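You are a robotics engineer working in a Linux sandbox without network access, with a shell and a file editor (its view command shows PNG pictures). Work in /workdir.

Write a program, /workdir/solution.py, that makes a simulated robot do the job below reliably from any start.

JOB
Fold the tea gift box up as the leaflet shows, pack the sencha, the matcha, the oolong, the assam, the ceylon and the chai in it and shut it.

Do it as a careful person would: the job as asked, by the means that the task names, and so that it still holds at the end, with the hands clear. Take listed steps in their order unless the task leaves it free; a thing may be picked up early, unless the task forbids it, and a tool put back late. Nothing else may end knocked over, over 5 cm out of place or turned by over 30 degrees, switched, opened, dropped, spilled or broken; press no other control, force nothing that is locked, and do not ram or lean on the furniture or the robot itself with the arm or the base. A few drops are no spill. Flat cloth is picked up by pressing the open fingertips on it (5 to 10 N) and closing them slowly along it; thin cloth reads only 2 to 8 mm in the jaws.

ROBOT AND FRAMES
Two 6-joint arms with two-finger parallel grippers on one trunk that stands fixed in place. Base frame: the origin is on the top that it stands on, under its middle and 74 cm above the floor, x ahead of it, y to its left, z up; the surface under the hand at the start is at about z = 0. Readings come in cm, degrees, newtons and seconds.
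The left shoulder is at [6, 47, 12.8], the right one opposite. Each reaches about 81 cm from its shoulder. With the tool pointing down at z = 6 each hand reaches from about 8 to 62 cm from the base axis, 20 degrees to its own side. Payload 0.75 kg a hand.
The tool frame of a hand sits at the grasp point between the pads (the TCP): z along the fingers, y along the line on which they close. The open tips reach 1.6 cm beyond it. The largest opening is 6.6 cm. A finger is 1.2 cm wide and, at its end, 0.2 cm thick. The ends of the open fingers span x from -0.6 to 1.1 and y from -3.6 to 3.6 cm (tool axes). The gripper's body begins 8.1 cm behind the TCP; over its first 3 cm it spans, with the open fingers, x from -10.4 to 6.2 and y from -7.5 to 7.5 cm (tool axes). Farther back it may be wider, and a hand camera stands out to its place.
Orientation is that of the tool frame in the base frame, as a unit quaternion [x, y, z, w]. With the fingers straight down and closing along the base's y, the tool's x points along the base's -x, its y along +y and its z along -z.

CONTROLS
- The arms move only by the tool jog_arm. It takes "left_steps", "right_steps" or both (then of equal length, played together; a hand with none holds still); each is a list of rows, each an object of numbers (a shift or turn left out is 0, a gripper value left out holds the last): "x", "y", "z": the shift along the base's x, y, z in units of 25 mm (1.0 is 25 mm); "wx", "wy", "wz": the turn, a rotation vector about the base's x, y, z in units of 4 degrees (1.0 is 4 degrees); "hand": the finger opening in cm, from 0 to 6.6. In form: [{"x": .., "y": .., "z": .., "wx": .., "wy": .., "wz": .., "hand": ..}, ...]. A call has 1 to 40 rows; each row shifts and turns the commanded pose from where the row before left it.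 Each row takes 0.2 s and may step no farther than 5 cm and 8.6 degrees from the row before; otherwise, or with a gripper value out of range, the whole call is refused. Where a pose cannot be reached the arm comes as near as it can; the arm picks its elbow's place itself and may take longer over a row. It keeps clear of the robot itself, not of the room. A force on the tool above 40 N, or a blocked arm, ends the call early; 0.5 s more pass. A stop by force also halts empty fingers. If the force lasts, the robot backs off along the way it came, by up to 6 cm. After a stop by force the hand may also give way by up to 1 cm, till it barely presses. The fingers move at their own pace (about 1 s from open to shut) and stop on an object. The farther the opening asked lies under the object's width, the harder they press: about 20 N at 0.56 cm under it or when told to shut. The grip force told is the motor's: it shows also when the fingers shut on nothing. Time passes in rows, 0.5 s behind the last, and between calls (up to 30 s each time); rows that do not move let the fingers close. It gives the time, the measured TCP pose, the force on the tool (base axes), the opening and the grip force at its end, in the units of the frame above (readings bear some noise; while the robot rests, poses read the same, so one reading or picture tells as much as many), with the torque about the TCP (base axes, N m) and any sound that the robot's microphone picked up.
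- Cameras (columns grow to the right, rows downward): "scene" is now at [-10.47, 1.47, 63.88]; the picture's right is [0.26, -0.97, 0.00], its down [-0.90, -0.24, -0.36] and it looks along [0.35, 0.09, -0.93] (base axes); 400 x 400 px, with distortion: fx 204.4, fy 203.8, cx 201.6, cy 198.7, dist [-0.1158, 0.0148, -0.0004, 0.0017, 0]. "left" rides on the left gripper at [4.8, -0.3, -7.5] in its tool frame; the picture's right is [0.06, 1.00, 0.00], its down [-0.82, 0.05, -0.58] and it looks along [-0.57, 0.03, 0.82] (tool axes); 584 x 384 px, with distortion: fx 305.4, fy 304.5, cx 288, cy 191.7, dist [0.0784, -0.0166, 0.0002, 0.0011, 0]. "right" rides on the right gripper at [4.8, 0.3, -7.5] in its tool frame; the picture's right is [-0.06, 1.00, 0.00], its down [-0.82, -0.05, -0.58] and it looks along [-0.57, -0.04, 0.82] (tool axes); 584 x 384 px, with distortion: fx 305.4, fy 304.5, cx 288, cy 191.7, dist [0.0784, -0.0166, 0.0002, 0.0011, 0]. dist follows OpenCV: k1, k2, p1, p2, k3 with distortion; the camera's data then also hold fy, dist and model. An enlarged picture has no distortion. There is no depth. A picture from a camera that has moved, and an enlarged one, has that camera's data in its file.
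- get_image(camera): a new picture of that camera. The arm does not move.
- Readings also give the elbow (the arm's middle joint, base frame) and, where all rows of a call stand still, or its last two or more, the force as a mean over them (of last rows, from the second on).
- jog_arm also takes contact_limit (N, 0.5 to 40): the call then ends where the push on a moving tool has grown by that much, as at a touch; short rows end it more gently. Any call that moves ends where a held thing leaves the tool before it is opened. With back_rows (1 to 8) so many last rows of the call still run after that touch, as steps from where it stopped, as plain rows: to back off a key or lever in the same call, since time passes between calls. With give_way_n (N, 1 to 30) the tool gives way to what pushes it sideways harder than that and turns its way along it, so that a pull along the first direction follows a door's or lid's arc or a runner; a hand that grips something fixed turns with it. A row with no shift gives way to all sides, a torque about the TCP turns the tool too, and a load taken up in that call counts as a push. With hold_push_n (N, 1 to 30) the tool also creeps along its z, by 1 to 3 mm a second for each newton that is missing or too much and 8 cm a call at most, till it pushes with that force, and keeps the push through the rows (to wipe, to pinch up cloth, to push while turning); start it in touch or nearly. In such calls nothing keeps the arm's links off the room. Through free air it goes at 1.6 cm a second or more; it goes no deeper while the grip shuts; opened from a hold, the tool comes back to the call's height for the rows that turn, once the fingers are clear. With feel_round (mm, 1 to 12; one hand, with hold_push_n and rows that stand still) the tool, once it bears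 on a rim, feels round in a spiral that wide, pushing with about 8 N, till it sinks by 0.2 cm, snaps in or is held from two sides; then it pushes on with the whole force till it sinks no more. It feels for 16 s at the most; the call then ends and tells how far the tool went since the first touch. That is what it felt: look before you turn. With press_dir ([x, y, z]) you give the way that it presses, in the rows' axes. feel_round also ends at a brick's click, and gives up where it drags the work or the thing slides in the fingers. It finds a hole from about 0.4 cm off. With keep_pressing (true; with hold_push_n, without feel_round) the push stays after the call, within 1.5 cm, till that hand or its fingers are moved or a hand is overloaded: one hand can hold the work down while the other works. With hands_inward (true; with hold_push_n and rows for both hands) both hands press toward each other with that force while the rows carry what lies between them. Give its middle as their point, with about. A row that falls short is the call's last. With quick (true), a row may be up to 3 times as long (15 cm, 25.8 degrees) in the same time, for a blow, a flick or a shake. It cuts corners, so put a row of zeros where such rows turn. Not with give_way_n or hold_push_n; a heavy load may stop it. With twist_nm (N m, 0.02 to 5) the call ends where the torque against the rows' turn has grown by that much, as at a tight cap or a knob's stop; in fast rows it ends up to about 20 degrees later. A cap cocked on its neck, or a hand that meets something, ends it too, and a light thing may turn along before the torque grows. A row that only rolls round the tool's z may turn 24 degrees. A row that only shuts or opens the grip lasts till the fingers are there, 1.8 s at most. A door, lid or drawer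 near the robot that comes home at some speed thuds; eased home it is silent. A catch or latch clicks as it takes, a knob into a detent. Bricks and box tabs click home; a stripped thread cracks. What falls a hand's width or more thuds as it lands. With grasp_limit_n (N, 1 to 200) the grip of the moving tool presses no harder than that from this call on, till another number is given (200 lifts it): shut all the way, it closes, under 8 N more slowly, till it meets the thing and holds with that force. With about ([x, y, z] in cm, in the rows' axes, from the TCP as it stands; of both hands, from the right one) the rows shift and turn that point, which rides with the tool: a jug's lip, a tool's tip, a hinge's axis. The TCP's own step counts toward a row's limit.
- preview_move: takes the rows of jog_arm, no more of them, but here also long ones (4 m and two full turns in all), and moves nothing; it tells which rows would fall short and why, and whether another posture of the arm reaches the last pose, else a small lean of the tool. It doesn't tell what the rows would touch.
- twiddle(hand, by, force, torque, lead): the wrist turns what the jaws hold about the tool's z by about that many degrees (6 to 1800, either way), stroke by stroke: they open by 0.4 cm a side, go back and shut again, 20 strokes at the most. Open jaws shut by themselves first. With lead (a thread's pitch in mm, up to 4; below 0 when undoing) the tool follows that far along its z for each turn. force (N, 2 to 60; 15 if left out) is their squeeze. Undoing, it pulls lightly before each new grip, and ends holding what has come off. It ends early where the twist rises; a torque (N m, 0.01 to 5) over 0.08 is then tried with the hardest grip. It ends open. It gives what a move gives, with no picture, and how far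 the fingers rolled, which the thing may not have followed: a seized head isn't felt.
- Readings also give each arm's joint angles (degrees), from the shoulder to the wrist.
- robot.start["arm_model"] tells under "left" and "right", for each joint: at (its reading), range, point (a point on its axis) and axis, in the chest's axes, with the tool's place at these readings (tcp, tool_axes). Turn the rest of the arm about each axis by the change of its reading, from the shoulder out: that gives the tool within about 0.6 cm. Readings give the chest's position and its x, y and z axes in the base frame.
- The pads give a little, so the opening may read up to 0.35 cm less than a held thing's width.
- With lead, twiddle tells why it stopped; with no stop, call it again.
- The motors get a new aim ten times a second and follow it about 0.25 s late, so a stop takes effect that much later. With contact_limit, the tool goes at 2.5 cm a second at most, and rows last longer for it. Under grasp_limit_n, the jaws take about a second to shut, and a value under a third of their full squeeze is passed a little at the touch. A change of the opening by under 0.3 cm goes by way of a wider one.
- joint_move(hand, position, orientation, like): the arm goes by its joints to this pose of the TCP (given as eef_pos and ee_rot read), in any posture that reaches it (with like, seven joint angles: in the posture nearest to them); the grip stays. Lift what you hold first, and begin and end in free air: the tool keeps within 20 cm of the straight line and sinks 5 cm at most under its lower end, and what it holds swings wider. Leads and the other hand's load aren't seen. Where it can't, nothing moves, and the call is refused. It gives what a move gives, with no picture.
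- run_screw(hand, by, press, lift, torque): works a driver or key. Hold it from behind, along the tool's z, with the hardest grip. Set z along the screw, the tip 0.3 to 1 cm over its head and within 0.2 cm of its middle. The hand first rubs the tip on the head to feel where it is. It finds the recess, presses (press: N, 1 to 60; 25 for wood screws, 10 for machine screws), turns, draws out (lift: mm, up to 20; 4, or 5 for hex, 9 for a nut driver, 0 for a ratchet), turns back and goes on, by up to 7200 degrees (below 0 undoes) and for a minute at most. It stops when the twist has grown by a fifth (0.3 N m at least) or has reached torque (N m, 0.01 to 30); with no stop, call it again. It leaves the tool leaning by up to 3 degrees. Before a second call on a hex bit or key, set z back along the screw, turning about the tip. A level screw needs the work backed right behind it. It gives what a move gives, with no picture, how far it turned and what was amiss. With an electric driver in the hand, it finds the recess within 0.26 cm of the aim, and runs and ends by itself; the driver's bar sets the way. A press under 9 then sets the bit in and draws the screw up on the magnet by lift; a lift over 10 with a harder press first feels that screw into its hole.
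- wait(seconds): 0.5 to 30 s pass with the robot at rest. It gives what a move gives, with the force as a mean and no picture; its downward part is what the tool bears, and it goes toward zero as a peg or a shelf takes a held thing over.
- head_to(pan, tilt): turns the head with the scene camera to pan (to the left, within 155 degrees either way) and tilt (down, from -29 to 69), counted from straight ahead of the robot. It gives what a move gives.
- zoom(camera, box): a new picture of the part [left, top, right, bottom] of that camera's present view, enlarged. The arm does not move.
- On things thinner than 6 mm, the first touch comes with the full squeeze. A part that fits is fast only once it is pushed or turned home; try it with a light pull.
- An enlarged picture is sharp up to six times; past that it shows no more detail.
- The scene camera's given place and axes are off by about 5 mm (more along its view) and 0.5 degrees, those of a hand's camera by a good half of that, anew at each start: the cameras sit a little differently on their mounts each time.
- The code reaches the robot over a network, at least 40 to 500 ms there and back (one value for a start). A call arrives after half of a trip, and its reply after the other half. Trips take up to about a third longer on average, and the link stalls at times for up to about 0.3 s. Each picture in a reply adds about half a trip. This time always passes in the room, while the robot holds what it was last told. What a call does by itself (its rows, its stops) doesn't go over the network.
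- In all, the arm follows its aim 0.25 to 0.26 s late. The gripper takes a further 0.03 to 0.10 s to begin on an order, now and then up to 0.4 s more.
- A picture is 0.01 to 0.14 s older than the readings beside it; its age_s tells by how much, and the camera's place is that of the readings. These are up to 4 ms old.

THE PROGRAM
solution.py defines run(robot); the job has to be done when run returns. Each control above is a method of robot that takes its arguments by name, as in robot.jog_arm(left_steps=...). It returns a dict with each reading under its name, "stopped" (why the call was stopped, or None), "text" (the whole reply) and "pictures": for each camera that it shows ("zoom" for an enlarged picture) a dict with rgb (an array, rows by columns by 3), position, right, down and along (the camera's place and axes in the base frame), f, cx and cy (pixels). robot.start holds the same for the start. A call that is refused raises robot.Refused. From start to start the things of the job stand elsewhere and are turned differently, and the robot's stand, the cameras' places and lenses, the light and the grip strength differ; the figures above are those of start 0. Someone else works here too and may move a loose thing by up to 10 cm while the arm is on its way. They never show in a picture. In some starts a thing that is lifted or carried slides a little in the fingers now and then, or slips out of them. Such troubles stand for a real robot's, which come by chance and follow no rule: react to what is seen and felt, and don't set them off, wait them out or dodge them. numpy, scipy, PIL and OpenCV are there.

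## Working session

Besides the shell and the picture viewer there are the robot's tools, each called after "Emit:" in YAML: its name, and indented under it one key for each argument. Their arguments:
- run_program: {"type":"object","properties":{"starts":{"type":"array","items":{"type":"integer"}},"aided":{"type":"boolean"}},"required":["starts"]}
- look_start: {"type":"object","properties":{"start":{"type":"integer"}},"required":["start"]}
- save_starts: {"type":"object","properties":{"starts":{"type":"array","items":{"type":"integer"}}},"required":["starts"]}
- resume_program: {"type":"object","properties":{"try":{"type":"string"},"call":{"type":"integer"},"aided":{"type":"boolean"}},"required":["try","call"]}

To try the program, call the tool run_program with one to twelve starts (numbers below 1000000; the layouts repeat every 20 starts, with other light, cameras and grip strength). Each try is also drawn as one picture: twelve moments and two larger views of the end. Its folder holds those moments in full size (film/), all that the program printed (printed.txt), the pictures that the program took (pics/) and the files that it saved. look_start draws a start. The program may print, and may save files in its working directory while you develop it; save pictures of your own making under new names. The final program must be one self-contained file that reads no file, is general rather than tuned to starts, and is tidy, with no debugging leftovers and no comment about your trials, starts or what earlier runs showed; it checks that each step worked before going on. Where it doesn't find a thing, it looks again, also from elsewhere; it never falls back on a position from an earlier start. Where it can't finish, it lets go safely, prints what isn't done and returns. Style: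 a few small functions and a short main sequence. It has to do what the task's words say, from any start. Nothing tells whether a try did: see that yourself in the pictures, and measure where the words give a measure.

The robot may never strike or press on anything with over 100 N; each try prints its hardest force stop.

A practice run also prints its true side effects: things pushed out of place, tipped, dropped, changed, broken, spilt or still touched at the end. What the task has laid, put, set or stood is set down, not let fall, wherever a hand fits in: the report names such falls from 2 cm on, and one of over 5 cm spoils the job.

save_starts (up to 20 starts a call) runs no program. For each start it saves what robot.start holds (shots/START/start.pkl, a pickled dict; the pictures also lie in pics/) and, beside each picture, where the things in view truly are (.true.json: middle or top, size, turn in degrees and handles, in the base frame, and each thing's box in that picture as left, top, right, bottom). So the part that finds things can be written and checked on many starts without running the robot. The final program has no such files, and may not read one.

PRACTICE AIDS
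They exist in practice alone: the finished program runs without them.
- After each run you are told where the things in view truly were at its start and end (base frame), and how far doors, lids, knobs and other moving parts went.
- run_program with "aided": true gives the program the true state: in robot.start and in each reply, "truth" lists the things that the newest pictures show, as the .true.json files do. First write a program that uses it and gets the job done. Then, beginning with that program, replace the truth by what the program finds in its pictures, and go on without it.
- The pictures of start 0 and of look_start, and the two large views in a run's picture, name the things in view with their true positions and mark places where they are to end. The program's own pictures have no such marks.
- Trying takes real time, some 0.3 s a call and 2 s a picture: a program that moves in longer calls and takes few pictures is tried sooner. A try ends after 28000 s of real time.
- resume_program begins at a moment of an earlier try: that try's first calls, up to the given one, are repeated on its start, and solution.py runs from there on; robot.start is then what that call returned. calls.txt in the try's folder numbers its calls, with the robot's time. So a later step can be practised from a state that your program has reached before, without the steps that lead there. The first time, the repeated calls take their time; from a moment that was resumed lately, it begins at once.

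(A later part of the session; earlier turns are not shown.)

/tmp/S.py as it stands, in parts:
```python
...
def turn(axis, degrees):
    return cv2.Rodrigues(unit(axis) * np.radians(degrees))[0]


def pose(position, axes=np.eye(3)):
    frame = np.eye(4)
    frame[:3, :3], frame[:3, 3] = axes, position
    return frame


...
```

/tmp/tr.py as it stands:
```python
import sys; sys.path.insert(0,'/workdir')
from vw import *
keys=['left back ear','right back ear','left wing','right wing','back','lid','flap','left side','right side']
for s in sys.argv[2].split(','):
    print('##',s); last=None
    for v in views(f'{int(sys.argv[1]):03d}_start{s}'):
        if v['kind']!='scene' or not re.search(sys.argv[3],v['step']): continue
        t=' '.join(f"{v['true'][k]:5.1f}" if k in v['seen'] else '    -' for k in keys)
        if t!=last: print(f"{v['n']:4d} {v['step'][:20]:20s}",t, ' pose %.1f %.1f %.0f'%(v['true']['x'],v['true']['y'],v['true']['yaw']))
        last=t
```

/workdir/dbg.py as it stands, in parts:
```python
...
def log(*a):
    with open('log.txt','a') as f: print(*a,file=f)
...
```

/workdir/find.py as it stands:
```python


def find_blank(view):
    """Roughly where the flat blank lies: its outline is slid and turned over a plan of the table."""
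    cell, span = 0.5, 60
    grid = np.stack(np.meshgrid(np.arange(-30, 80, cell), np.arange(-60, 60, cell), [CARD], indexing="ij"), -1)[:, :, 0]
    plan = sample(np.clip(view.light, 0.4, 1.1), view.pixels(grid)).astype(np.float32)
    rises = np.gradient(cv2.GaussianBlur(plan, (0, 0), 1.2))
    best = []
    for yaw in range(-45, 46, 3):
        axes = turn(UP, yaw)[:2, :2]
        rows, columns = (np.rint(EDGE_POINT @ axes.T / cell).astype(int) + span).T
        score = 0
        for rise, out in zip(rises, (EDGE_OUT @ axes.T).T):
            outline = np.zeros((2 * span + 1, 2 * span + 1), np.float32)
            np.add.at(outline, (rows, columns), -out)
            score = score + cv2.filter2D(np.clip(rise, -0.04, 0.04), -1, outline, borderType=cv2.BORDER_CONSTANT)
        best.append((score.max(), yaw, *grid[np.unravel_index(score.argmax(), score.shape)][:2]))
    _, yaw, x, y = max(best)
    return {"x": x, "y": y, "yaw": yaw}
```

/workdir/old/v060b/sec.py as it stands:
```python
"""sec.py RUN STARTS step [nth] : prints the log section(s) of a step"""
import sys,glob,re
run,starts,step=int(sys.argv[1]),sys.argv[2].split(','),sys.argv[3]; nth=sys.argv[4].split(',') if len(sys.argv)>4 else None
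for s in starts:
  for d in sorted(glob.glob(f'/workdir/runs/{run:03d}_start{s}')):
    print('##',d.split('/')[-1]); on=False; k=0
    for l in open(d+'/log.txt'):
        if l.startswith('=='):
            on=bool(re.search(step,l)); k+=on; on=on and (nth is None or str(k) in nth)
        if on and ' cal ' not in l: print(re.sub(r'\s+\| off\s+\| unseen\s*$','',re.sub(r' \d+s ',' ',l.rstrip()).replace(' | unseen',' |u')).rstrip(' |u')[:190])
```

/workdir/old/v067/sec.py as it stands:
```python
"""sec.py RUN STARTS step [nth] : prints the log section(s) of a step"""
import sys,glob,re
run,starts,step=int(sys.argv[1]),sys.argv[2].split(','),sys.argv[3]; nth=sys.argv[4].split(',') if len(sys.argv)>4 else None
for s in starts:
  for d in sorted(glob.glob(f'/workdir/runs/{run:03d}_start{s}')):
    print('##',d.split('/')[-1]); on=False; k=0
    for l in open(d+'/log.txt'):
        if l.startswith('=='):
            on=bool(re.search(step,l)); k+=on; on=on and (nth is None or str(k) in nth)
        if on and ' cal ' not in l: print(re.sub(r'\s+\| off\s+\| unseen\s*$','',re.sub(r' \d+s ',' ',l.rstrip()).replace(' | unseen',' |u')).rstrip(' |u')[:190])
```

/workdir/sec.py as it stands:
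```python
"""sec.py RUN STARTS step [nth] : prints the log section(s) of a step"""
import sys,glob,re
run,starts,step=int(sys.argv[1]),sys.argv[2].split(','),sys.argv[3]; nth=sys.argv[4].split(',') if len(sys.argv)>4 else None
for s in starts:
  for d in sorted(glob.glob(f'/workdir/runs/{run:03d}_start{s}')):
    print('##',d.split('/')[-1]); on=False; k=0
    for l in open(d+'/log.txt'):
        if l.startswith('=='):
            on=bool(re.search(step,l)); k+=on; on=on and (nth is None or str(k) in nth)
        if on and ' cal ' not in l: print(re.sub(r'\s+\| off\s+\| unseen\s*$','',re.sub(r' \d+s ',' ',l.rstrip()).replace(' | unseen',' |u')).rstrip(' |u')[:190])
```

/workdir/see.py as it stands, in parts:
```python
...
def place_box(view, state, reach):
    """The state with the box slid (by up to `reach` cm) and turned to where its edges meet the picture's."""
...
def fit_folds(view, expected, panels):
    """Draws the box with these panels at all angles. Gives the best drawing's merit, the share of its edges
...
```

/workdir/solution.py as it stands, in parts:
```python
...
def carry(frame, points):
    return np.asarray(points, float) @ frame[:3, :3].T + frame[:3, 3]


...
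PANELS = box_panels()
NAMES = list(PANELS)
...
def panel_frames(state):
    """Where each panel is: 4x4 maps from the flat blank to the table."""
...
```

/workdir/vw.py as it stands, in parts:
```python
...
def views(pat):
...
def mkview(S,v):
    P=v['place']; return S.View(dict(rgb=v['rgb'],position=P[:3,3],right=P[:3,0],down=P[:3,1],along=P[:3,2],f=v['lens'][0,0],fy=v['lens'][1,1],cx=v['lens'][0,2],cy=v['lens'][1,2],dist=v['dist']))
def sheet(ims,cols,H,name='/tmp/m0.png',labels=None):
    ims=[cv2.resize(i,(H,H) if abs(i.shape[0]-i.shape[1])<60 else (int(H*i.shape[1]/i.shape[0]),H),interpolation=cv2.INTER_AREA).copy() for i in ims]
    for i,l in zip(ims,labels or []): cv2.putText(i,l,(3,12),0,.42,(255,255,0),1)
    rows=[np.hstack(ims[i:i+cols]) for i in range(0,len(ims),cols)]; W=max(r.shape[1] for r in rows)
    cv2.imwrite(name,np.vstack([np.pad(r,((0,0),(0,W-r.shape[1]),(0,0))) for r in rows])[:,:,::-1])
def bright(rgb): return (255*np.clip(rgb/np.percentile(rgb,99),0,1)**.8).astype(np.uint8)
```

```bash
cd /workdir
python3 - <<'E'
from vw import *
V=[v for v in views('068_start3') if v['n'] in (274,278,282,284,306,310,314,316)]
def crop(v):
    im=bright(v['rgb']); h,w=im.shape[:2]; return im
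sheet([crop(v) for v in V],4,400,labels=[str(v['n']) for v in V])
E
python3 sec.py 68 3 'shut' 2,3 | cut -c1-150 | grep -v "^#[0-9]*  l -3.[0-9],3.[0-9],1[12]"; for s in 3 5 8 10 13 15; do echo $s $(grep -o "flap=[0-9]*" runs/068_start$s/log.txt | tr '\n' ' '); done
```

```text
## 068_start3
== shut_lid right #291
#292  l -6.2,3.9,5.3 e -0.4,0.4,-1.1 F 0,3,1 | r 15.6,-9.9,9.1 e 0.4,0.1,-0.0 F 1,0,2
#293  r 15.5,-9.9,9.0 e 0.2,0.1,-0.1 F 1,1,2
#294  r 15.3,-9.9,8.9 e 0.0,0.1,-0.2 F 1,1,2
#295  l -6.2,3.8,5.3 e -0.4,0.3,-1.0 F 1,4,0
#296  l -6.1,3.8,5.2 e -0.3,0.3,-1.1 F -1,1,-2
#297  l -5.9,3.4,5.0 e -0.1,-0.1,-0.1 F 0,3,23 | y=7.7
#298  r -0.3,-6.2,9.4 e -0.3,-0.2,-0.3 F 1,-6,0 | lid=67 LW=90
#299  r 5.5,-1.5,5.4 e 0.7,0.0,0.1 F -0,-4,2 w5.9 | back=82 lid=64 flap=71
#300 astride l -5.8,3.4,5.0 e -0.0,-0.1,-0.1 F -1,4,24 | r 5.5,-1.5,5.4 e 0.7,0.0,0.1 F -0,-4,2 w5.9
#301  l -10.4,4.1,9.8 e -0.3,-0.1,-0.2 F -0,-0,-4 | y=7.9 yaw=-12
#305  l -4.9,3.5,8.5 e -0.1,-0.0,-0.1 F 2,-3,1 w6.0 | back=84 lid=71
#306 before flap l -4.9,3.5,8.5 e -0.1,-0.0,-0.1 F 2,-3,1 w6.0 | r 5.2,-1.4,5.3 e 0.4,0.1,0.1 F -0,-4,1 w5.8
#307  l -3.2,3.4,8.2 e -0.3,-0.1,-0.0 F -0,0,3 w2.9 | x=13.8 yaw=-17 flap=99 lid=74
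#308  l -3.2,3.4,8.2 e -0.2,-0.1,-0.0 F -3,-1,3 w2.6 | flap=101
#309  l -3.2,3.4,8.2 e -0.2,-0.1,-0.0 F -2,-1,2 w2.6
#310 squeezed l -3.2,3.4,8.2 e -0.2,-0.1,-0.0 F -2,-1,2 w2.6 | r 5.5,-1.4,5.3 e 0.7,0.1,0.1 F 0,-4,1 w5.9
#311  l -3.6,3.1,6.5 e 0.0,-0.4,0.3 F -1,0,1 w2.6 | y=7.7 yaw=-18 flap=94 back=86 lid=80
#312  l -3.7,3.1,6.6 e -0.0,-0.4,0.4 F -1,-4,-0 w2.6 | flap=92
#313  l -3.7,3.2,6.6 e -0.0,-0.3,0.4 F 1,1,0 w2.6
#314 lowered l -3.7,3.2,6.6 e -0.0,-0.3,0.4 F 1,1,0 w2.6 | r 5.5,-1.4,5.3 e 0.7,0.1,0.1 F -0,-2,2 w5.9
#315  l -5.0,3.0,7.0 e 0.5,-0.5,1.3 F -3,12,25 w5.2
#316 released l -5.0,3.0,7.0 e 0.5,-0.5,1.3 F -3,12,25 w5.2 | r 5.4,-1.4,5.3 e 0.7,0.1,0.1 F -1,-3,1 w5.9
  STOP stopped in row 3 (left hand): the force on the tool passed its limit at 47 N (the readings are from after the stop); the commanded pose is now 
#317  l -4.9,2.9,7.1 e 0.0,0.0,0.0 F -1,3,6 w5.2 | yaw=-19
!! shut_lid right: a move was stopped
== shut_lid right #323
#324  l -5.7,4.1,5.7 e 0.1,0.6,-0.6 F 1,2,2 | r 15.3,-10.0,8.8 e -0.0,0.0,-0.2 F 1,0,2 | lid=46
#325  r 15.3,-10.0,8.8 e -0.0,0.0,-0.3 F 1,1,1
#326  r 15.3,-10.0,8.8 e -0.0,0.0,-0.3 F -0,3,1
#327  l -5.8,4.0,5.8 e 0.0,0.5,-0.6 F 1,3,0
#328  l -5.8,3.9,5.8 e 0.0,0.4,-0.5 F 0,1,-2
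#329  l -6.0,3.5,5.0 e -0.2,0.0,-0.1 F 0,1,11
#330  r -0.2,-6.2,10.0 e -0.2,-0.2,0.3 F 1,-7,0 | yaw=-19 lid=64 LW=87
#331  r 5.4,-1.6,5.5 e 0.6,-0.1,0.3 F 1,-3,2 w6.0 | back=82
#332 astride l -6.0,3.5,5.0 e -0.2,0.0,-0.1 F -1,1,11 | r 5.4,-1.6,5.5 e 0.6,-0.1,0.3 F 1,-3,2 w6.0
#333  l -10.2,4.1,10.4 e -0.1,-0.1,0.4 F 1,-0,-4
#336  l -4.8,3.4,8.8 e 0.0,-0.1,0.3 F 2,-4,1 w6.0 | yaw=-18 back=84 lid=69
#337 before flap l -4.8,3.4,8.8 e 0.0,-0.1,0.3 F 2,-4,1 w6.0 | r 5.2,-1.6,5.5 e 0.5,-0.1,0.3 F 1,-2,1 w5.9
#338  l -3.2,3.4,8.4 e -0.3,-0.1,0.2 F -1,-0,3 w2.6 | x=14.0 yaw=-24 flap=99 lid=73
#339  l -3.2,3.4,8.4 e -0.3,-0.1,0.1 F -2,-0,4 w2.6
#340  l -3.2,3.4,8.3 e -0.3,-0.1,0.1 F -3,-0,3 w2.6
#341 squeezed l -3.2,3.4,8.3 e -0.3,-0.1,0.1 F -3,-0,3 w2.6 | r 5.4,-1.6,5.4 e 0.6,-0.1,0.2 F 1,-3,1 w6.0
#342  l -3.5,3.1,6.5 e 0.2,-0.4,0.3 F -2,0,-0 w2.6 | y=7.5 yaw=-25 flap=97 lid=80
#343  l -3.6,3.1,6.5 e 0.1,-0.4,0.3 F 0,-1,-0 w2.6 | flap=94 back=86
#344  l -3.6,3.1,6.6 e 0.1,-0.4,0.4 F -1,-1,0 w2.6
#345 lowered l -3.6,3.1,6.6 e 0.1,-0.4,0.4 F -1,-1,0 w2.6 | r 5.4,-1.6,5.4 e 0.6,-0.1,0.1 F 1,-2,2 w6.0
#346  l -4.8,3.0,6.9 e 0.6,-0.5,1.3 F -2,10,24 w5.2 | flap=92
#347 released l -4.8,3.0,6.9 e 0.6,-0.5,1.3 F -2,10,24 w5.2 | r 5.4,-1.6,5.3 e 0.6,-0.1,0.1 F 1,-2,1 w6.0
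  STOP stopped in row 3 (left hand): the force on the tool passed its limit at 51 N (the readings are from after the stop); the commanded pose is now 
#348  l -4.7,3.0,7.0 e 0.0,0.0,0.0 F -1,2,5 w5.2
!! shut_lid right: a move was stopped
3 flap=96 flap=129 flap=72 flap=73 flap=90 flap=91 flap=72 flap=71 flap=99 flap=101 flap=94 flap=92 flap=72 flap=99 flap=97 flap=94 flap=92 flap=72
5 flap=2 flap=97 flap=131 flap=73 flap=74 flap=98 flap=92 flap=87
8 flap=99 flap=140 flap=79 flap=78 flap=120 flap=116 flap=105 flap=103 flap=95 flap=89
10 flap=98 flap=133 flap=74 flap=77 flap=114 flap=103 flap=100 flap=92 flap=87
13 flap=96 flap=98 flap=131 flap=73 flap=76 flap=70 flap=94 flap=96 flap=92 flap=90 flap=86
15 flap=97 flap=135 flap=75 flap=76 flap=73 flap=72 flap=108 flap=102 flap=99 flap=94 flap=90
```

View /tmp/m0.png

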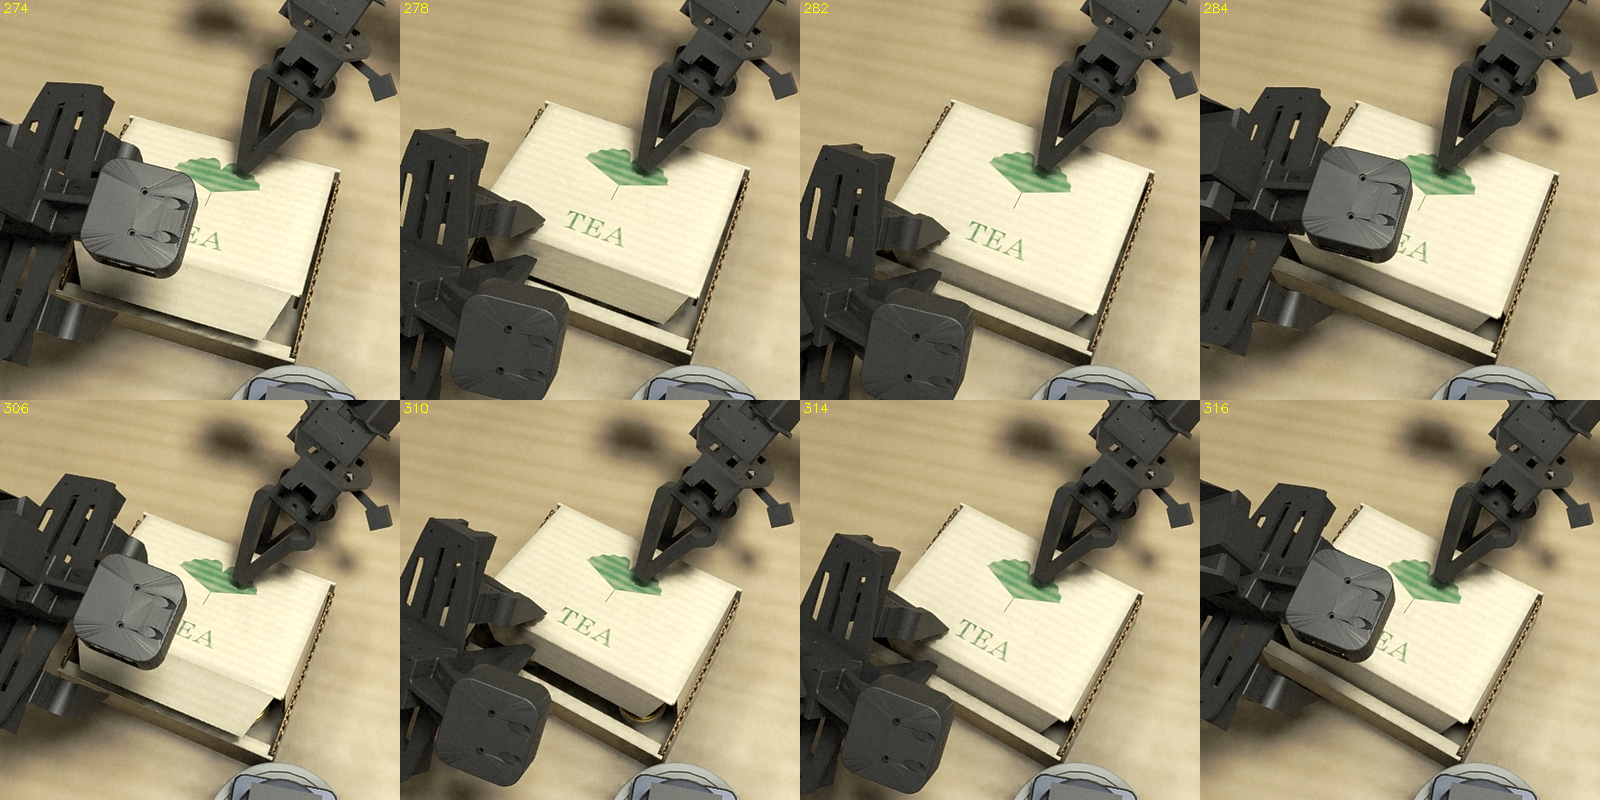

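```bash
cd /workdir; ls runs | tail -14; for r in 64 65 66 67; do python3 /tmp/tr.py $r 0 '.' | tail -12; done; echo; python3 /tmp/tr.py 68 5,13,10,8 'shut' ; python3 - <<'E'
import solution as S, numpy as np
for b,l,f in ((85.9,81.2,91.9),(86.4,84.8,91.5),(87,88,90)):
    st={n:90. for n in S.NAMES[1:]}; st.update(x=0,y=0,yaw=0,back=b,lid=l,flap=f,front=89.4,rim=86,inner=93)
    F=S.panel_frames(st)
    print(b,l,f,'flap tip',S.carry(F['flap'],[(27,0,0),(27,0,.3)]).round(2).tolist(),'inner',S.carry(F['inner'],[(-11.8,0,0),(-15.95,0,0)]).round(2).tolist())
    print(' wing',S.carry(F['left wing'],[(*p,0) for p in S.PANELS['left wing'][3]]).round(2)[:,::2].tolist())
E
```

```text
063_start6
063_start9
064_start0
065_start0
066_start0
067_start0
068_start10
068_start12
068_start13
068_start15
068_start3
068_start5
068_start7
068_start8
## 0
## 0
 260 shut_lid right           -     -  98.1  97.8     -  58.3  73.5     -  89.0  pose 12.2 8.7 -2
 262 shut_lid right           -  90.1     -  97.8  90.5  55.0  73.4     -     -  pose 12.2 8.7 -2
 267 shut_lid right        90.7  90.1     -  97.8  90.6  66.6  73.4     -  89.0  pose 12.1 8.7 -2
 269 shut_lid right        89.1  89.1     -  97.8  84.9  74.8  82.1     -     -  pose 12.3 8.6 -3
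 273 shut_lid right           -  90.1     -  97.8  90.6  77.0  70.7     -  89.0  pose 12.4 8.8 -3
 277 shut_lid right        88.6  88.6  97.8  97.8     -  48.5  58.4  89.0     -  pose 12.1 8.3 -6
## 0
 261 shut_lid right           -  90.1     -  97.8  90.5  50.1  73.3     -     -  pose 12.4 8.8 0
 267 shut_lid right           -  90.1  98.1  97.8  90.5  62.7  73.3     -     -  pose 12.3 8.9 0
 269 shut_lid right           -  90.1  98.0  97.8  85.5  68.6 107.1     -     -  pose 12.1 8.9 0
 271 shut_lid right           -  90.1  98.0     -  87.1  78.1 105.1     -     -  pose 12.2 8.9 -1
 273 shut_lid right           -  90.1     -  97.8  86.4  77.0  89.8     -     -  pose 12.0 9.0 -2
## 0
 262 shut_lid right           -  90.1     -  97.8  90.5  49.1  73.4     -     -  pose 12.3 8.7 -1
 268 shut_lid right           -  90.1  98.1  97.8  90.6  62.8  73.4     -     -  pose 12.1 8.8 0
 272 shut_lid right           -  90.1  98.0  97.8  86.3  69.9 107.1     -     -  pose 12.4 9.0 -2
 274 shut_lid right           -  90.1  98.0     -  86.7  81.6  93.9     -     -  pose 12.4 8.9 -3
 276 shut_lid right           -  89.4  98.0     -  88.0  85.3  92.5     -     -  pose 12.4 9.0 -4
 278 shut_lid right           -  90.7  98.0     -  89.1  94.0  86.0     -     -  pose 12.4 9.0 -4
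 282 shut_lid right        90.0  90.1  98.0     -  87.4  93.8     -  89.6  89.6  pose 12.3 9.1 -4

## 5
 275 shut_lid right           -  90.1     -     -  90.5  53.2  72.0     -     -  pose 13.2 8.9 -3
 281 shut_lid right           -  90.1  96.0  93.2  90.6  61.6  72.0     -     -  pose 13.1 8.9 -4
 284 shut_lid right           -  90.1  96.0  93.2  85.3  70.0  97.8     -     -  pose 13.7 9.0 -6
 288 shut_lid right           -  89.4     -     -  86.0  81.3  92.0     -     -  pose 13.8 8.9 -7
 290 shut_lid right           -  89.4     -     -  88.1  86.6  91.8     -     -  pose 13.7 9.0 -7
 292 shut_lid right           -  90.7     -     -  89.3  93.0  87.0     -     -  pose 13.7 9.0 -7
 296 shut_lid right        89.7  89.9  95.9     -  87.3  93.0     -  89.5     -  pose 13.7 9.0 -7
## 13
 269 shut_lid right           -  90.1     -     -  90.6  48.5  72.7     -     -  pose 13.1 8.3 -2
 284 shut_lid right           -  90.1     -     -  90.5  57.3  70.0     -     -  pose 12.9 8.8 -7
 289 shut_lid right        90.1  90.1  92.4  93.1  90.5  61.5  70.0     -     -  pose 12.9 8.8 -7
 292 shut_lid right        89.4  89.3  92.4     -  84.3  71.9  95.6     -     -  pose 13.4 8.6 -11
 296 shut_lid right           -  89.2     -     -  86.0  81.3  91.9     -     -  pose 13.5 8.5 -11
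 298 shut_lid right           -  89.4     -     -  88.4  88.9  90.4     -     -  pose 13.5 8.5 -11
 300 shut_lid right           -  90.2     -     -  89.0  94.1  85.8     -     -  pose 13.4 8.6 -11
 304 shut_lid right        90.0  89.8  92.0     -  87.3  93.9     -  89.6     -  pose 13.4 8.6 -11
## 10
 263 shut_lid right           -  90.7     -     -  90.5  50.4  73.7     -     -  pose 12.7 9.3 -3
 269 shut_lid right           -  90.6  94.4  95.7  90.6  60.7  73.7     -     -  pose 12.5 9.4 -4
 272 shut_lid right           -  90.6  94.4  95.7  85.3  69.1 114.0     -     -  pose 12.8 9.4 -7
 276 shut_lid right           -  90.6     -     -  86.3  80.5  99.8     -     -  pose 12.9 9.4 -7
 278 shut_lid right           -  89.5     -     -  88.8  86.7  92.1     -     -  pose 12.9 9.4 -8
 280 shut_lid right           -  90.1     -     -  89.5  92.7  87.4     -     -  pose 12.8 9.4 -8
 284 shut_lid right        89.3  89.3  94.4     -  87.2  93.0     -  89.4     -  pose 12.8 9.4 -8
## 8
 275 shut_lid right           -  90.1     -     -  90.5  50.6  78.4     -     -  pose 13.6 10.0 -1
 281 shut_lid right           -  90.1  94.2  93.1  90.5  62.0  78.4     -     -  pose 13.6 10.1 -1
 285 shut_lid right           -  90.1  94.2  93.1  85.8  69.4 114.6     -     -  pose 13.7 10.1 -3
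 289 shut_lid right           -  90.1     -     -  89.0  78.6 103.1     -     -  pose 13.8 10.0 -4
 291 shut_lid right           -  90.1     -     -  90.4  83.7  95.0     -     -  pose 13.8 10.1 -5
 293 shut_lid right           -  89.8     -     -  90.4  91.2  89.1     -     -  pose 13.8 10.1 -5
 297 shut_lid right        89.3     -  94.2     -  86.6  87.0  90.6  89.3     -  pose 13.7 10.1 -5
85.9 81.2 91.9 flap tip [[-5.8, 0.0, 3.87], [-5.51, 0.0, 3.81]] inner [[-5.9, 0.0, 4.71], [-5.78, 0.0, 0.56]]
 wing [[6.48, 4.75], [6.07, 4.07], [5.42, 3.46], [4.36, 2.88], [3.09, 2.45], [1.68, 2.16], [-3.68, 3.38], [-4.19, 7.19]]
86.4 84.8 91.5 flap tip [[-5.78, 0.0, 2.96], [-5.48, 0.0, 2.93]] inner [[-5.9, 0.0, 4.71], [-5.78, 0.0, 0.56]]
 wing [[6.44, 4.72], [6.08, 4.01], [5.47, 3.35], [4.46, 2.7], [3.21, 2.18], [1.84, 1.79], [-3.6, 2.63], [-4.38, 6.39]]
87 88 90 flap tip [[-5.78, 0.0, 2.14], [-5.48, 0.0, 2.11]] inner [[-5.9, 0.0, 4.71], [-5.78, 0.0, 0.56]]
 wing [[6.39, 4.69], [6.07, 3.96], [5.51, 3.26], [4.54, 2.54], [3.34, 1.94], [1.99, 1.46], [-3.49, 1.94], [-4.52, 5.64]]
```

```bash
cd /workdir
grep -h "survey" runs/068_start3/log.txt | tail -3; grep -h "survey" runs/068_start15/log.txt | tail -1; python3 - <<'E'
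from vw import *
for v in views('068_start3')+views('068_start15'):
    if v['n']>255 and v['kind']=='scene':
        import solution as S
        F=np.linalg.inv(S.pose([v['true']['x'],v['true']['y'],0],S.turn(S.UP,v['true']['yaw'])))
        b=v['things']['tea gift box']; F=np.linalg.inv(S.pose([*b['centre'][:2],0],S.turn(S.UP,b['yaw']+90)))
        if v['n'] in (259,269,291,282,290,296,311): print(v['run'],v['n'],{k[:2]:S.carry(F,v['things'][k]['centre']).round(1).tolist() for k in S.LID_TINTS})
E
cat > /tmp/sq.py <<'E'
import sys,os; sys.path[:0]=['/workdir','/tmp']; os.environ['OMP_NUM_THREADS']='1'
os.system('cd /workdir; cat base.py vis.py see.py find.py > /tmp/S.py')
import S,time
from vw import *
tag,exp=sys.argv[2],eval(sys.argv[3])
for v in views(sys.argv[1]):
    if v['kind']!='scene' or not any(l.startswith(f"#{v['n']} ") and tag in l for l in open(f"/workdir/runs/{v['run']}/log.txt")) or v['true']['lid']<30: continue
    w=mkview(S,v); t=time.time(); m,q,f=S.fit_folds(w,S.place_box(w,{**v['box'],**exp},3),eval(sys.argv[4]))
    T={**v['true']}
    def tip(s): return S.carry(np.linalg.inv(S.panel_frames(s)['floor'])@S.panel_frames(s)['flap'],(27,0,0))[::2].round(1)
    print(v['run'],v['n'],'q%.2f'%q,' '.join(f"{k} {f[k]:.1f}/{T[k]:.1f}" for k in ('x','y','yaw','back','lid','flap')),'tip',tip(f),tip({**f,**{k:T[k] for k in('back','lid','flap')}}),'%.1fs'%(time.time()-t))
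E
python3 /tmp/sq.py '06[5678]_start*' squeezed 'dict(back=85.5,lid=70,flap=105)' '["lid","flap"]'
```

```text
#230 survey  se(-2.1,4.5) ma(-2.3,-4.6) oo(2.7,4.6) as(2.1,-4.5) ce(7.9,21.3) ch(11.7,-19.3)
#245 survey  se(-2.1,4.5) ma(-2.3,-4.6) oo(2.7,4.6) as(2.1,-4.5) ce(-2.1,-0.0) ch(11.7,-19.3)
#260 survey  se(-2.1,4.5) ma(-2.3,-4.6) oo(2.7,4.6) as(2.1,-4.5) ce(-2.1,-0.0) ch(2.4,-0.4)
#283 survey  se(-2.0,4.2) ma(-2.3,-4.4) oo(2.5,4.4) as(2.3,-4.3) ce(-2.3,-0.0) ch(2.5,0.2)
068_start3 259 {'se': [-2.0, 4.4, 1.3], 'ma': [-2.1, -4.6, 1.3], 'oo': [2.8, 4.7, 1.3], 'as': [2.3, -4.5, 1.3], 'ce': [-1.9, -0.1, 1.3], 'ch': [2.5, -0.4, 1.3]}
068_start3 269 {'se': [-2.4, 4.4, 1.3], 'ma': [-2.7, -4.7, 1.3], 'oo': [1.1, 6.0, 1.3], 'as': [0.9, -5.6, 1.3], 'ce': [-1.8, -0.1, 1.3], 'ch': [2.6, -0.4, 1.3]}
068_start3 282 {'se': [-2.4, 4.5, 1.3], 'ma': [-2.8, -4.7, 1.3], 'oo': [1.1, 6.1, 1.3], 'as': [1.0, -5.6, 1.3], 'ce': [-1.8, 0.0, 1.3], 'ch': [2.6, -0.4, 1.3]}
068_start3 291 {'se': [-2.4, 4.5, 1.3], 'ma': [-2.8, -4.7, 1.3], 'oo': [1.2, 6.0, 1.3], 'as': [0.9, -5.6, 1.3], 'ce': [-1.8, 0.0, 1.3], 'ch': [2.6, -0.4, 1.3]}
068_start15 282 {'se': [-1.9, 4.1, 1.3], 'ma': [-2.2, -4.5, 1.3], 'oo': [2.7, 4.3, 1.3], 'as': [2.5, -4.3, 1.3], 'ce': [-2.2, -0.1, 1.3], 'ch': [2.6, 0.1, 1.3]}
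068_start15 290 {'se': [-3.9, 4.3, 2.2], 'ma': [-3.9, -4.5, 2.2], 'oo': [-0.5, 4.7, 3.7], 'as': [-0.6, -4.0, 3.7], 'ce': [-4.0, -0.0, 2.2], 'ch': [-0.5, 0.4, 3.7]}
068_start15 296 {'se': [-4.0, 4.2, 1.3], 'ma': [-3.9, -4.6, 1.3], 'oo': [-0.2, 4.7, 1.3], 'as': [-0.2, -4.0, 1.3], 'ce': [-3.9, -0.2, 1.3], 'ch': [-0.2, 0.3, 1.3]}
068_start15 311 {'se': [-3.9, 4.3, 1.3], 'ma': [-3.8, -4.7, 1.3], 'oo': [-0.2, 4.8, 1.3], 'as': [-0.0, -4.0, 1.3], 'ce': [-3.9, -0.1, 1.3], 'ch': [-0.1, 0.4, 1.3]}
066_start0 269 q0.52 x 11.8/12.1 y 9.1/8.9 yaw -1.2/0.2 back 85.5/85.5 lid 66.7/68.6 flap 59.0/107.1 tip [-7.   8.6] [-4.7  6.5] 0.7s
067_start0 272 q0.51 x 12.2/12.4 y 9.2/9.0 yaw -3.1/-1.8 back 85.5/86.3 lid 69.0/69.9 flap 95.8/107.1 tip [-5.4  6.6] [-4.8  6. ] 0.6s
068_start10 272 q0.71 x 12.7/12.8 y 9.5/9.4 yaw -6.2/-6.9 back 85.5/85.3 lid 69.0/69.1 flap 91.2/114.0 tip [-5.7  6.7] [-4.3  6.3] 0.6s
068_start13 292 q0.61 x 13.4/13.4 y 8.5/8.6 yaw -10.4/-11.1 back 85.5/84.3 lid 70.6/71.9 flap 71.0/95.6 tip [-6.8  7.1] [-5.4  6.2] 0.7s
068_start15 328 q0.65 x 13.1/13.1 y 9.7/9.5 yaw -14.7/-13.8 back 85.5/84.3 lid 80.7/71.7 flap 103.4/107.8 tip [-5.1  4. ] [-4.6  6. ] 0.6s
068_start3 278 q0.59 x 12.7/12.7 y 8.8/8.9 yaw -9.7/-9.9 back 85.5/84.7 lid 71.9/74.0 flap 86.0/91.0 tip [-6.1  6.2] [-5.7  5.8] 0.7s
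068_start3 310 q0.74 x 13.1/13.0 y 8.4/8.5 yaw -16.8/-16.9 back 85.5/84.6 lid 71.6/73.4 flap 83.4/100.8 tip [-6.2  6.3] [-5.1  5.7] 0.7s
068_start3 341 q0.71 x 13.3/13.2 y 8.3/8.3 yaw -23.4/-23.9 back 85.5/84.6 lid 86.9/73.5 flap 96.0/99.8 tip [-5.4  2.7] [-5.2  5.7] 0.7s
068_start5 284 q0.58 x 13.7/13.7 y 9.0/9.0 yaw -6.5/-6.2 back 85.5/85.3 lid 70.0/70.0 flap 90.0/97.8 tip [-5.8  6.5] [-5.3  6.4] 0.7s
068_start8 285 q0.55 x 13.8/13.7 y 10.0/10.1 yaw -3.6/-3.4 back 85.5/85.8 lid 70.0/69.4 flap 76.6/114.6 tip [-6.5  7. ] [-4.3  6.2] 0.8s
```

```bash
cd /workdir; cat > /tmp/sq2.py <<'E'
import sys,os; sys.path[:0]=['/workdir','/tmp']
import S
from vw import *
for tag in sys.argv[2].split(','):
  print(tag); R=[]
  for v in views(sys.argv[1]):
    if v['kind']!='scene' or not any(l.startswith(f"#{v['n']} ") and tag in l for l in open(f"/workdir/runs/{v['run']}/log.txt")) or v['true']['lid']<30: continue
    T=v['true']; P=S.panel_frames(T); F=np.linalg.inv(P['floor']); tool,w=v['tools']['left']; rt,rw=v['tools']['right']
    tips=S.carry(tool,[S.TIP+(0,s*w/2,0) for s in(1,-1)]); r=S.carry(F@rt,[S.TIP+(0,s*rw/2,0) for s in(1,-1)])
    R.append((T['flap'],f"{v['run']:12s} {v['n']} back {T['back']:.1f} lid {T['lid']:.1f} flap {T['flap']:5.1f} mid {S.carry(F,tips.mean(0)).round(2)} w {w:.2f} on lid {S.carry(np.linalg.inv(P['lid']),tips[0])[::2].round(2)} on flap {S.carry(np.linalg.inv(P['flap']),tips[1])[::2].round(2)} R {r[r[:,0].argmax()].round(1)}"))
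  for _,l in sorted(R): print(l)
E
python3 /tmp/sq2.py '06[5678]_start*' 'before flap,squeezed,lowered,pressed'
```

```text
before flapTraceback (most recent call last):
  File "/tmp/sq2.py", line 9, in <module>
    tips=S.carry(tool,[S.TIP+(0,s*w/2,0) for s in(1,-1)]); r=S.carry(F@rt,[S.TIP+(0,s*rw/2,0) for s in(1,-1)])
                       ^^^^^
AttributeError: module 'S' has no attribute 'TIP'
```

```bash
cd /workdir; sed -i 's/^import S$/import solution as S/' /tmp/sq2.py; python3 /tmp/sq2.py '06[5678]_start*' 'before flap,squeezed,lowered,pressed'
```

```text
before flap
068_start13  289 back 90.5 lid 61.5 flap  70.0 mid [-4.5   3.26  8.98] w 6.05 on lid [20.46 -0.11] on flap [26.98 -0.82] R [ 7.4 -1.5  2.7]
068_start3   306 back 84.2 lid 71.3 flap  70.6 mid [-4.7   3.36  8.47] w 6.04 on lid [20.94 -0.08] on flap [27.13 -1.31] R [ 7.4 -1.3  3.2]
068_start3   274 back 84.5 lid 70.1 flap  71.4 mid [-4.84  3.2   8.72] w 5.97 on lid [21.17 -0.05] on flap [27.17 -1.51] R [ 8.  -1.4  3.2]
068_start15  324 back 90.6 lid 62.2 flap  71.6 mid [-4.7   3.57  8.86] w 6.01 on lid [20.58 -0.02] on flap [26.98 -1.05] R [ 7.1 -1.3  3.4]
068_start3   337 back 84.4 lid 69.2 flap  71.6 mid [-4.69  3.5   8.83] w 6.01 on lid [21.11 -0.1 ] on flap [27.27 -1.33] R [ 7.3 -1.5  3.3]
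068_start5   281 back 90.6 lid 61.6 flap  72.0 mid [-4.6   3.36  8.75] w 6.02 on lid [20.57 -0.05] on flap [27.25 -0.69] R [ 7.5 -2.1  3.1]
066_start0   267 back 90.5 lid 62.7 flap  73.3 mid [-4.66  3.24  8.83] w 5.98 on lid [20.66 -0.22] on flap [26.96 -1.01] R [ 7.1 -2.3  3.4]
065_start0   267 back 90.6 lid 66.6 flap  73.4 mid [-6.85  0.91 10.57] w 0.00 on lid [25.84 -0.1 ] on flap [23.86 -2.26] R [ 7.2 -1.9  2.8]
067_start0   268 back 90.6 lid 62.8 flap  73.4 mid [-4.59  3.48  8.77] w 5.98 on lid [20.57 -0.25] on flap [26.91 -0.93] R [ 7.4 -2.2  3.5]
068_start10  269 back 90.6 lid 60.7 flap  73.7 mid [-4.4   3.02  8.72] w 6.02 on lid [20.43 -0.04] on flap [27.35 -0.44] R [ 7.4 -1.9  3.5]
068_start8   281 back 90.5 lid 62.0 flap  78.4 mid [-4.63  3.06  8.73] w 5.97 on lid [20.68 -0.15] on flap [27.16 -1.04] R [ 7.2 -2.2  3.6]
squeezed
068_start3   278 back 84.7 lid 74.0 flap  91.0 mid [-4.08  3.37  8.26] w 2.57 on lid [22.15 -0.25] on flap [25.14 -0.03] R [ 7.3 -0.7  3.2]
068_start13  292 back 84.3 lid 71.9 flap  95.6 mid [-3.69  3.22  8.38] w 2.62 on lid [21.87 -0.06] on flap [25.46  0.16] R [ 7.3 -0.9  2.6]
068_start5   284 back 85.3 lid 70.0 flap  97.8 mid [-3.67  3.08  8.37] w 2.90 on lid [21.71 -0.03] on flap [25.75  0.09] R [ 7.3 -2.   3.1]
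068_start3   341 back 84.6 lid 73.5 flap  99.8 mid [-3.78  3.11  8.28] w 2.57 on lid [21.89 -0.27] on flap [25.14 -0.02] R [ 7.3 -0.8  3.2]
068_start3   310 back 84.6 lid 73.4 flap 100.8 mid [-3.73  3.04  8.17] w 2.57 on lid [21.81 -0.17] on flap [25.26  0.03] R [ 7.3 -0.7  3.1]
066_start0   269 back 85.5 lid 68.6 flap 107.1 mid [-3.21  3.12  8.62] w 2.92 on lid [21.31 -0.21] on flap [25.59  0.06] R [ 7.4 -2.3  3.4]
067_start0   272 back 86.3 lid 69.9 flap 107.1 mid [-3.41  3.19  8.24] w 2.81 on lid [21.3  -0.14] on flap [25.52  0.07] R [ 7.3 -2.1  3.4]
068_start15  328 back 84.3 lid 71.7 flap 107.8 mid [-3.34  3.26  8.14] w 2.59 on lid [21.46  0.07] on flap [25.64  0.09] R [ 7.2 -1.4  3.4]
068_start10  272 back 85.3 lid 69.1 flap 114.0 mid [-3.13  2.9   8.41] w 2.59 on lid [21.32 -0.01] on flap [25.69  0.07] R [ 7.5 -1.6  3.4]
068_start8   285 back 85.8 lid 69.4 flap 114.6 mid [-3.02  3.    8.34] w 2.61 on lid [21.15 -0.16] on flap [25.61  0.23] R [ 7.5 -2.   3.6]
lowered
068_start13  296 back 86.0 lid 81.3 flap  91.9 mid [-4.31  2.96  6.46] w 2.60 on lid [21.66 -0.09] on flap [25.05  0.06] R [ 7.2 -0.8  2.6]
068_start3   314 back 85.8 lid 80.4 flap  91.9 mid [-4.32  2.75  6.58] w 2.61 on lid [21.72 -0.01] on flap [25.16  0.04] R [ 7.3 -0.5  3.1]
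068_start3   282 back 85.9 lid 80.4 flap  92.0 mid [-4.49  3.25  6.55] w 2.61 on lid [21.87  0.05] on flap [25.22 -0.12] R [ 7.3 -0.4  3.2]
068_start5   288 back 86.0 lid 81.3 flap  92.0 mid [-4.31  2.99  6.38] w 2.59 on lid [21.64 -0.02] on flap [25.12  0.08] R [ 7.2 -1.8  3. ]
067_start0   274 back 86.7 lid 81.6 flap  93.9 mid [-4.04  3.08  6.09] w 2.66 on lid [21.22  0.  ] on flap [25.16  0.33] R [ 7.3 -1.9  3.4]
068_start3   345 back 85.8 lid 80.3 flap  93.9 mid [-4.31  2.81  6.58] w 2.57 on lid [21.73  0.02] on flap [25.17  0.  ] R [ 7.2 -0.6  3.1]
068_start15  332 back 85.7 lid 79.2 flap  98.9 mid [-3.98  3.12  6.67] w 2.59 on lid [21.42  0.07] on flap [25.3   0.14] R [ 7.1 -1.1  3.3]
068_start10  276 back 86.3 lid 80.5 flap  99.8 mid [-4.13  2.77  6.4 ] w 2.59 on lid [21.45  0.01] on flap [25.17  0.03] R [ 7.3 -1.6  3.4]
068_start8   289 back 89.0 lid 78.6 flap 103.1 mid [-4.13  2.89  6.37] w 2.57 on lid [21.24 -0.13] on flap [25.03  0.17] R [ 7.2 -1.8  3.5]
066_start0   271 back 87.1 lid 78.1 flap 105.1 mid [-3.94  2.98  6.55] w 2.99 on lid [21.34 -0.22] on flap [25.67  0.1 ] R [ 7.3 -2.2  3.4]
pressed
068_start13  300 back 89.0 lid 94.1 flap  85.8 mid [-6.33  3.56  4.13] w 5.21 on lid [21.62 -0.01] on flap [23.44 -3.27] R [ 7.1 -0.9  2.5]
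067_start0   278 back 89.1 lid 94.0 flap  86.0 mid [-5.33  3.    4.44] w 5.26 on lid [20.57 -0.15] on flap [22.98 -2.3 ] R [ 7.2 -1.8  3.4]
068_start5   292 back 89.3 lid 93.0 flap  87.0 mid [-6.35  3.38  4.23] w 5.18 on lid [21.62  0.04] on flap [23.48 -3.25] R [ 7.1 -1.9  3. ]
068_start10  280 back 89.5 lid 92.7 flap  87.4 mid [-5.88  3.25  4.35] w 5.18 on lid [21.14 -0.06] on flap [23.39 -2.77] R [ 7.2 -1.4  3.4]
068_start8   293 back 90.4 lid 91.2 flap  89.1 mid [-5.78  3.23  4.55] w 5.19 on lid [20.95 -0.15] on flap [23.26 -2.6 ] R [ 7.1 -1.7  3.4]
068_start15  336 back 86.7 lid 87.8 flap  90.2 mid [-5.03  3.69  5.44] w 5.22 on lid [20.54  0.08] on flap [24.16 -2.13] R [ 7.1 -0.6  3.2]
```

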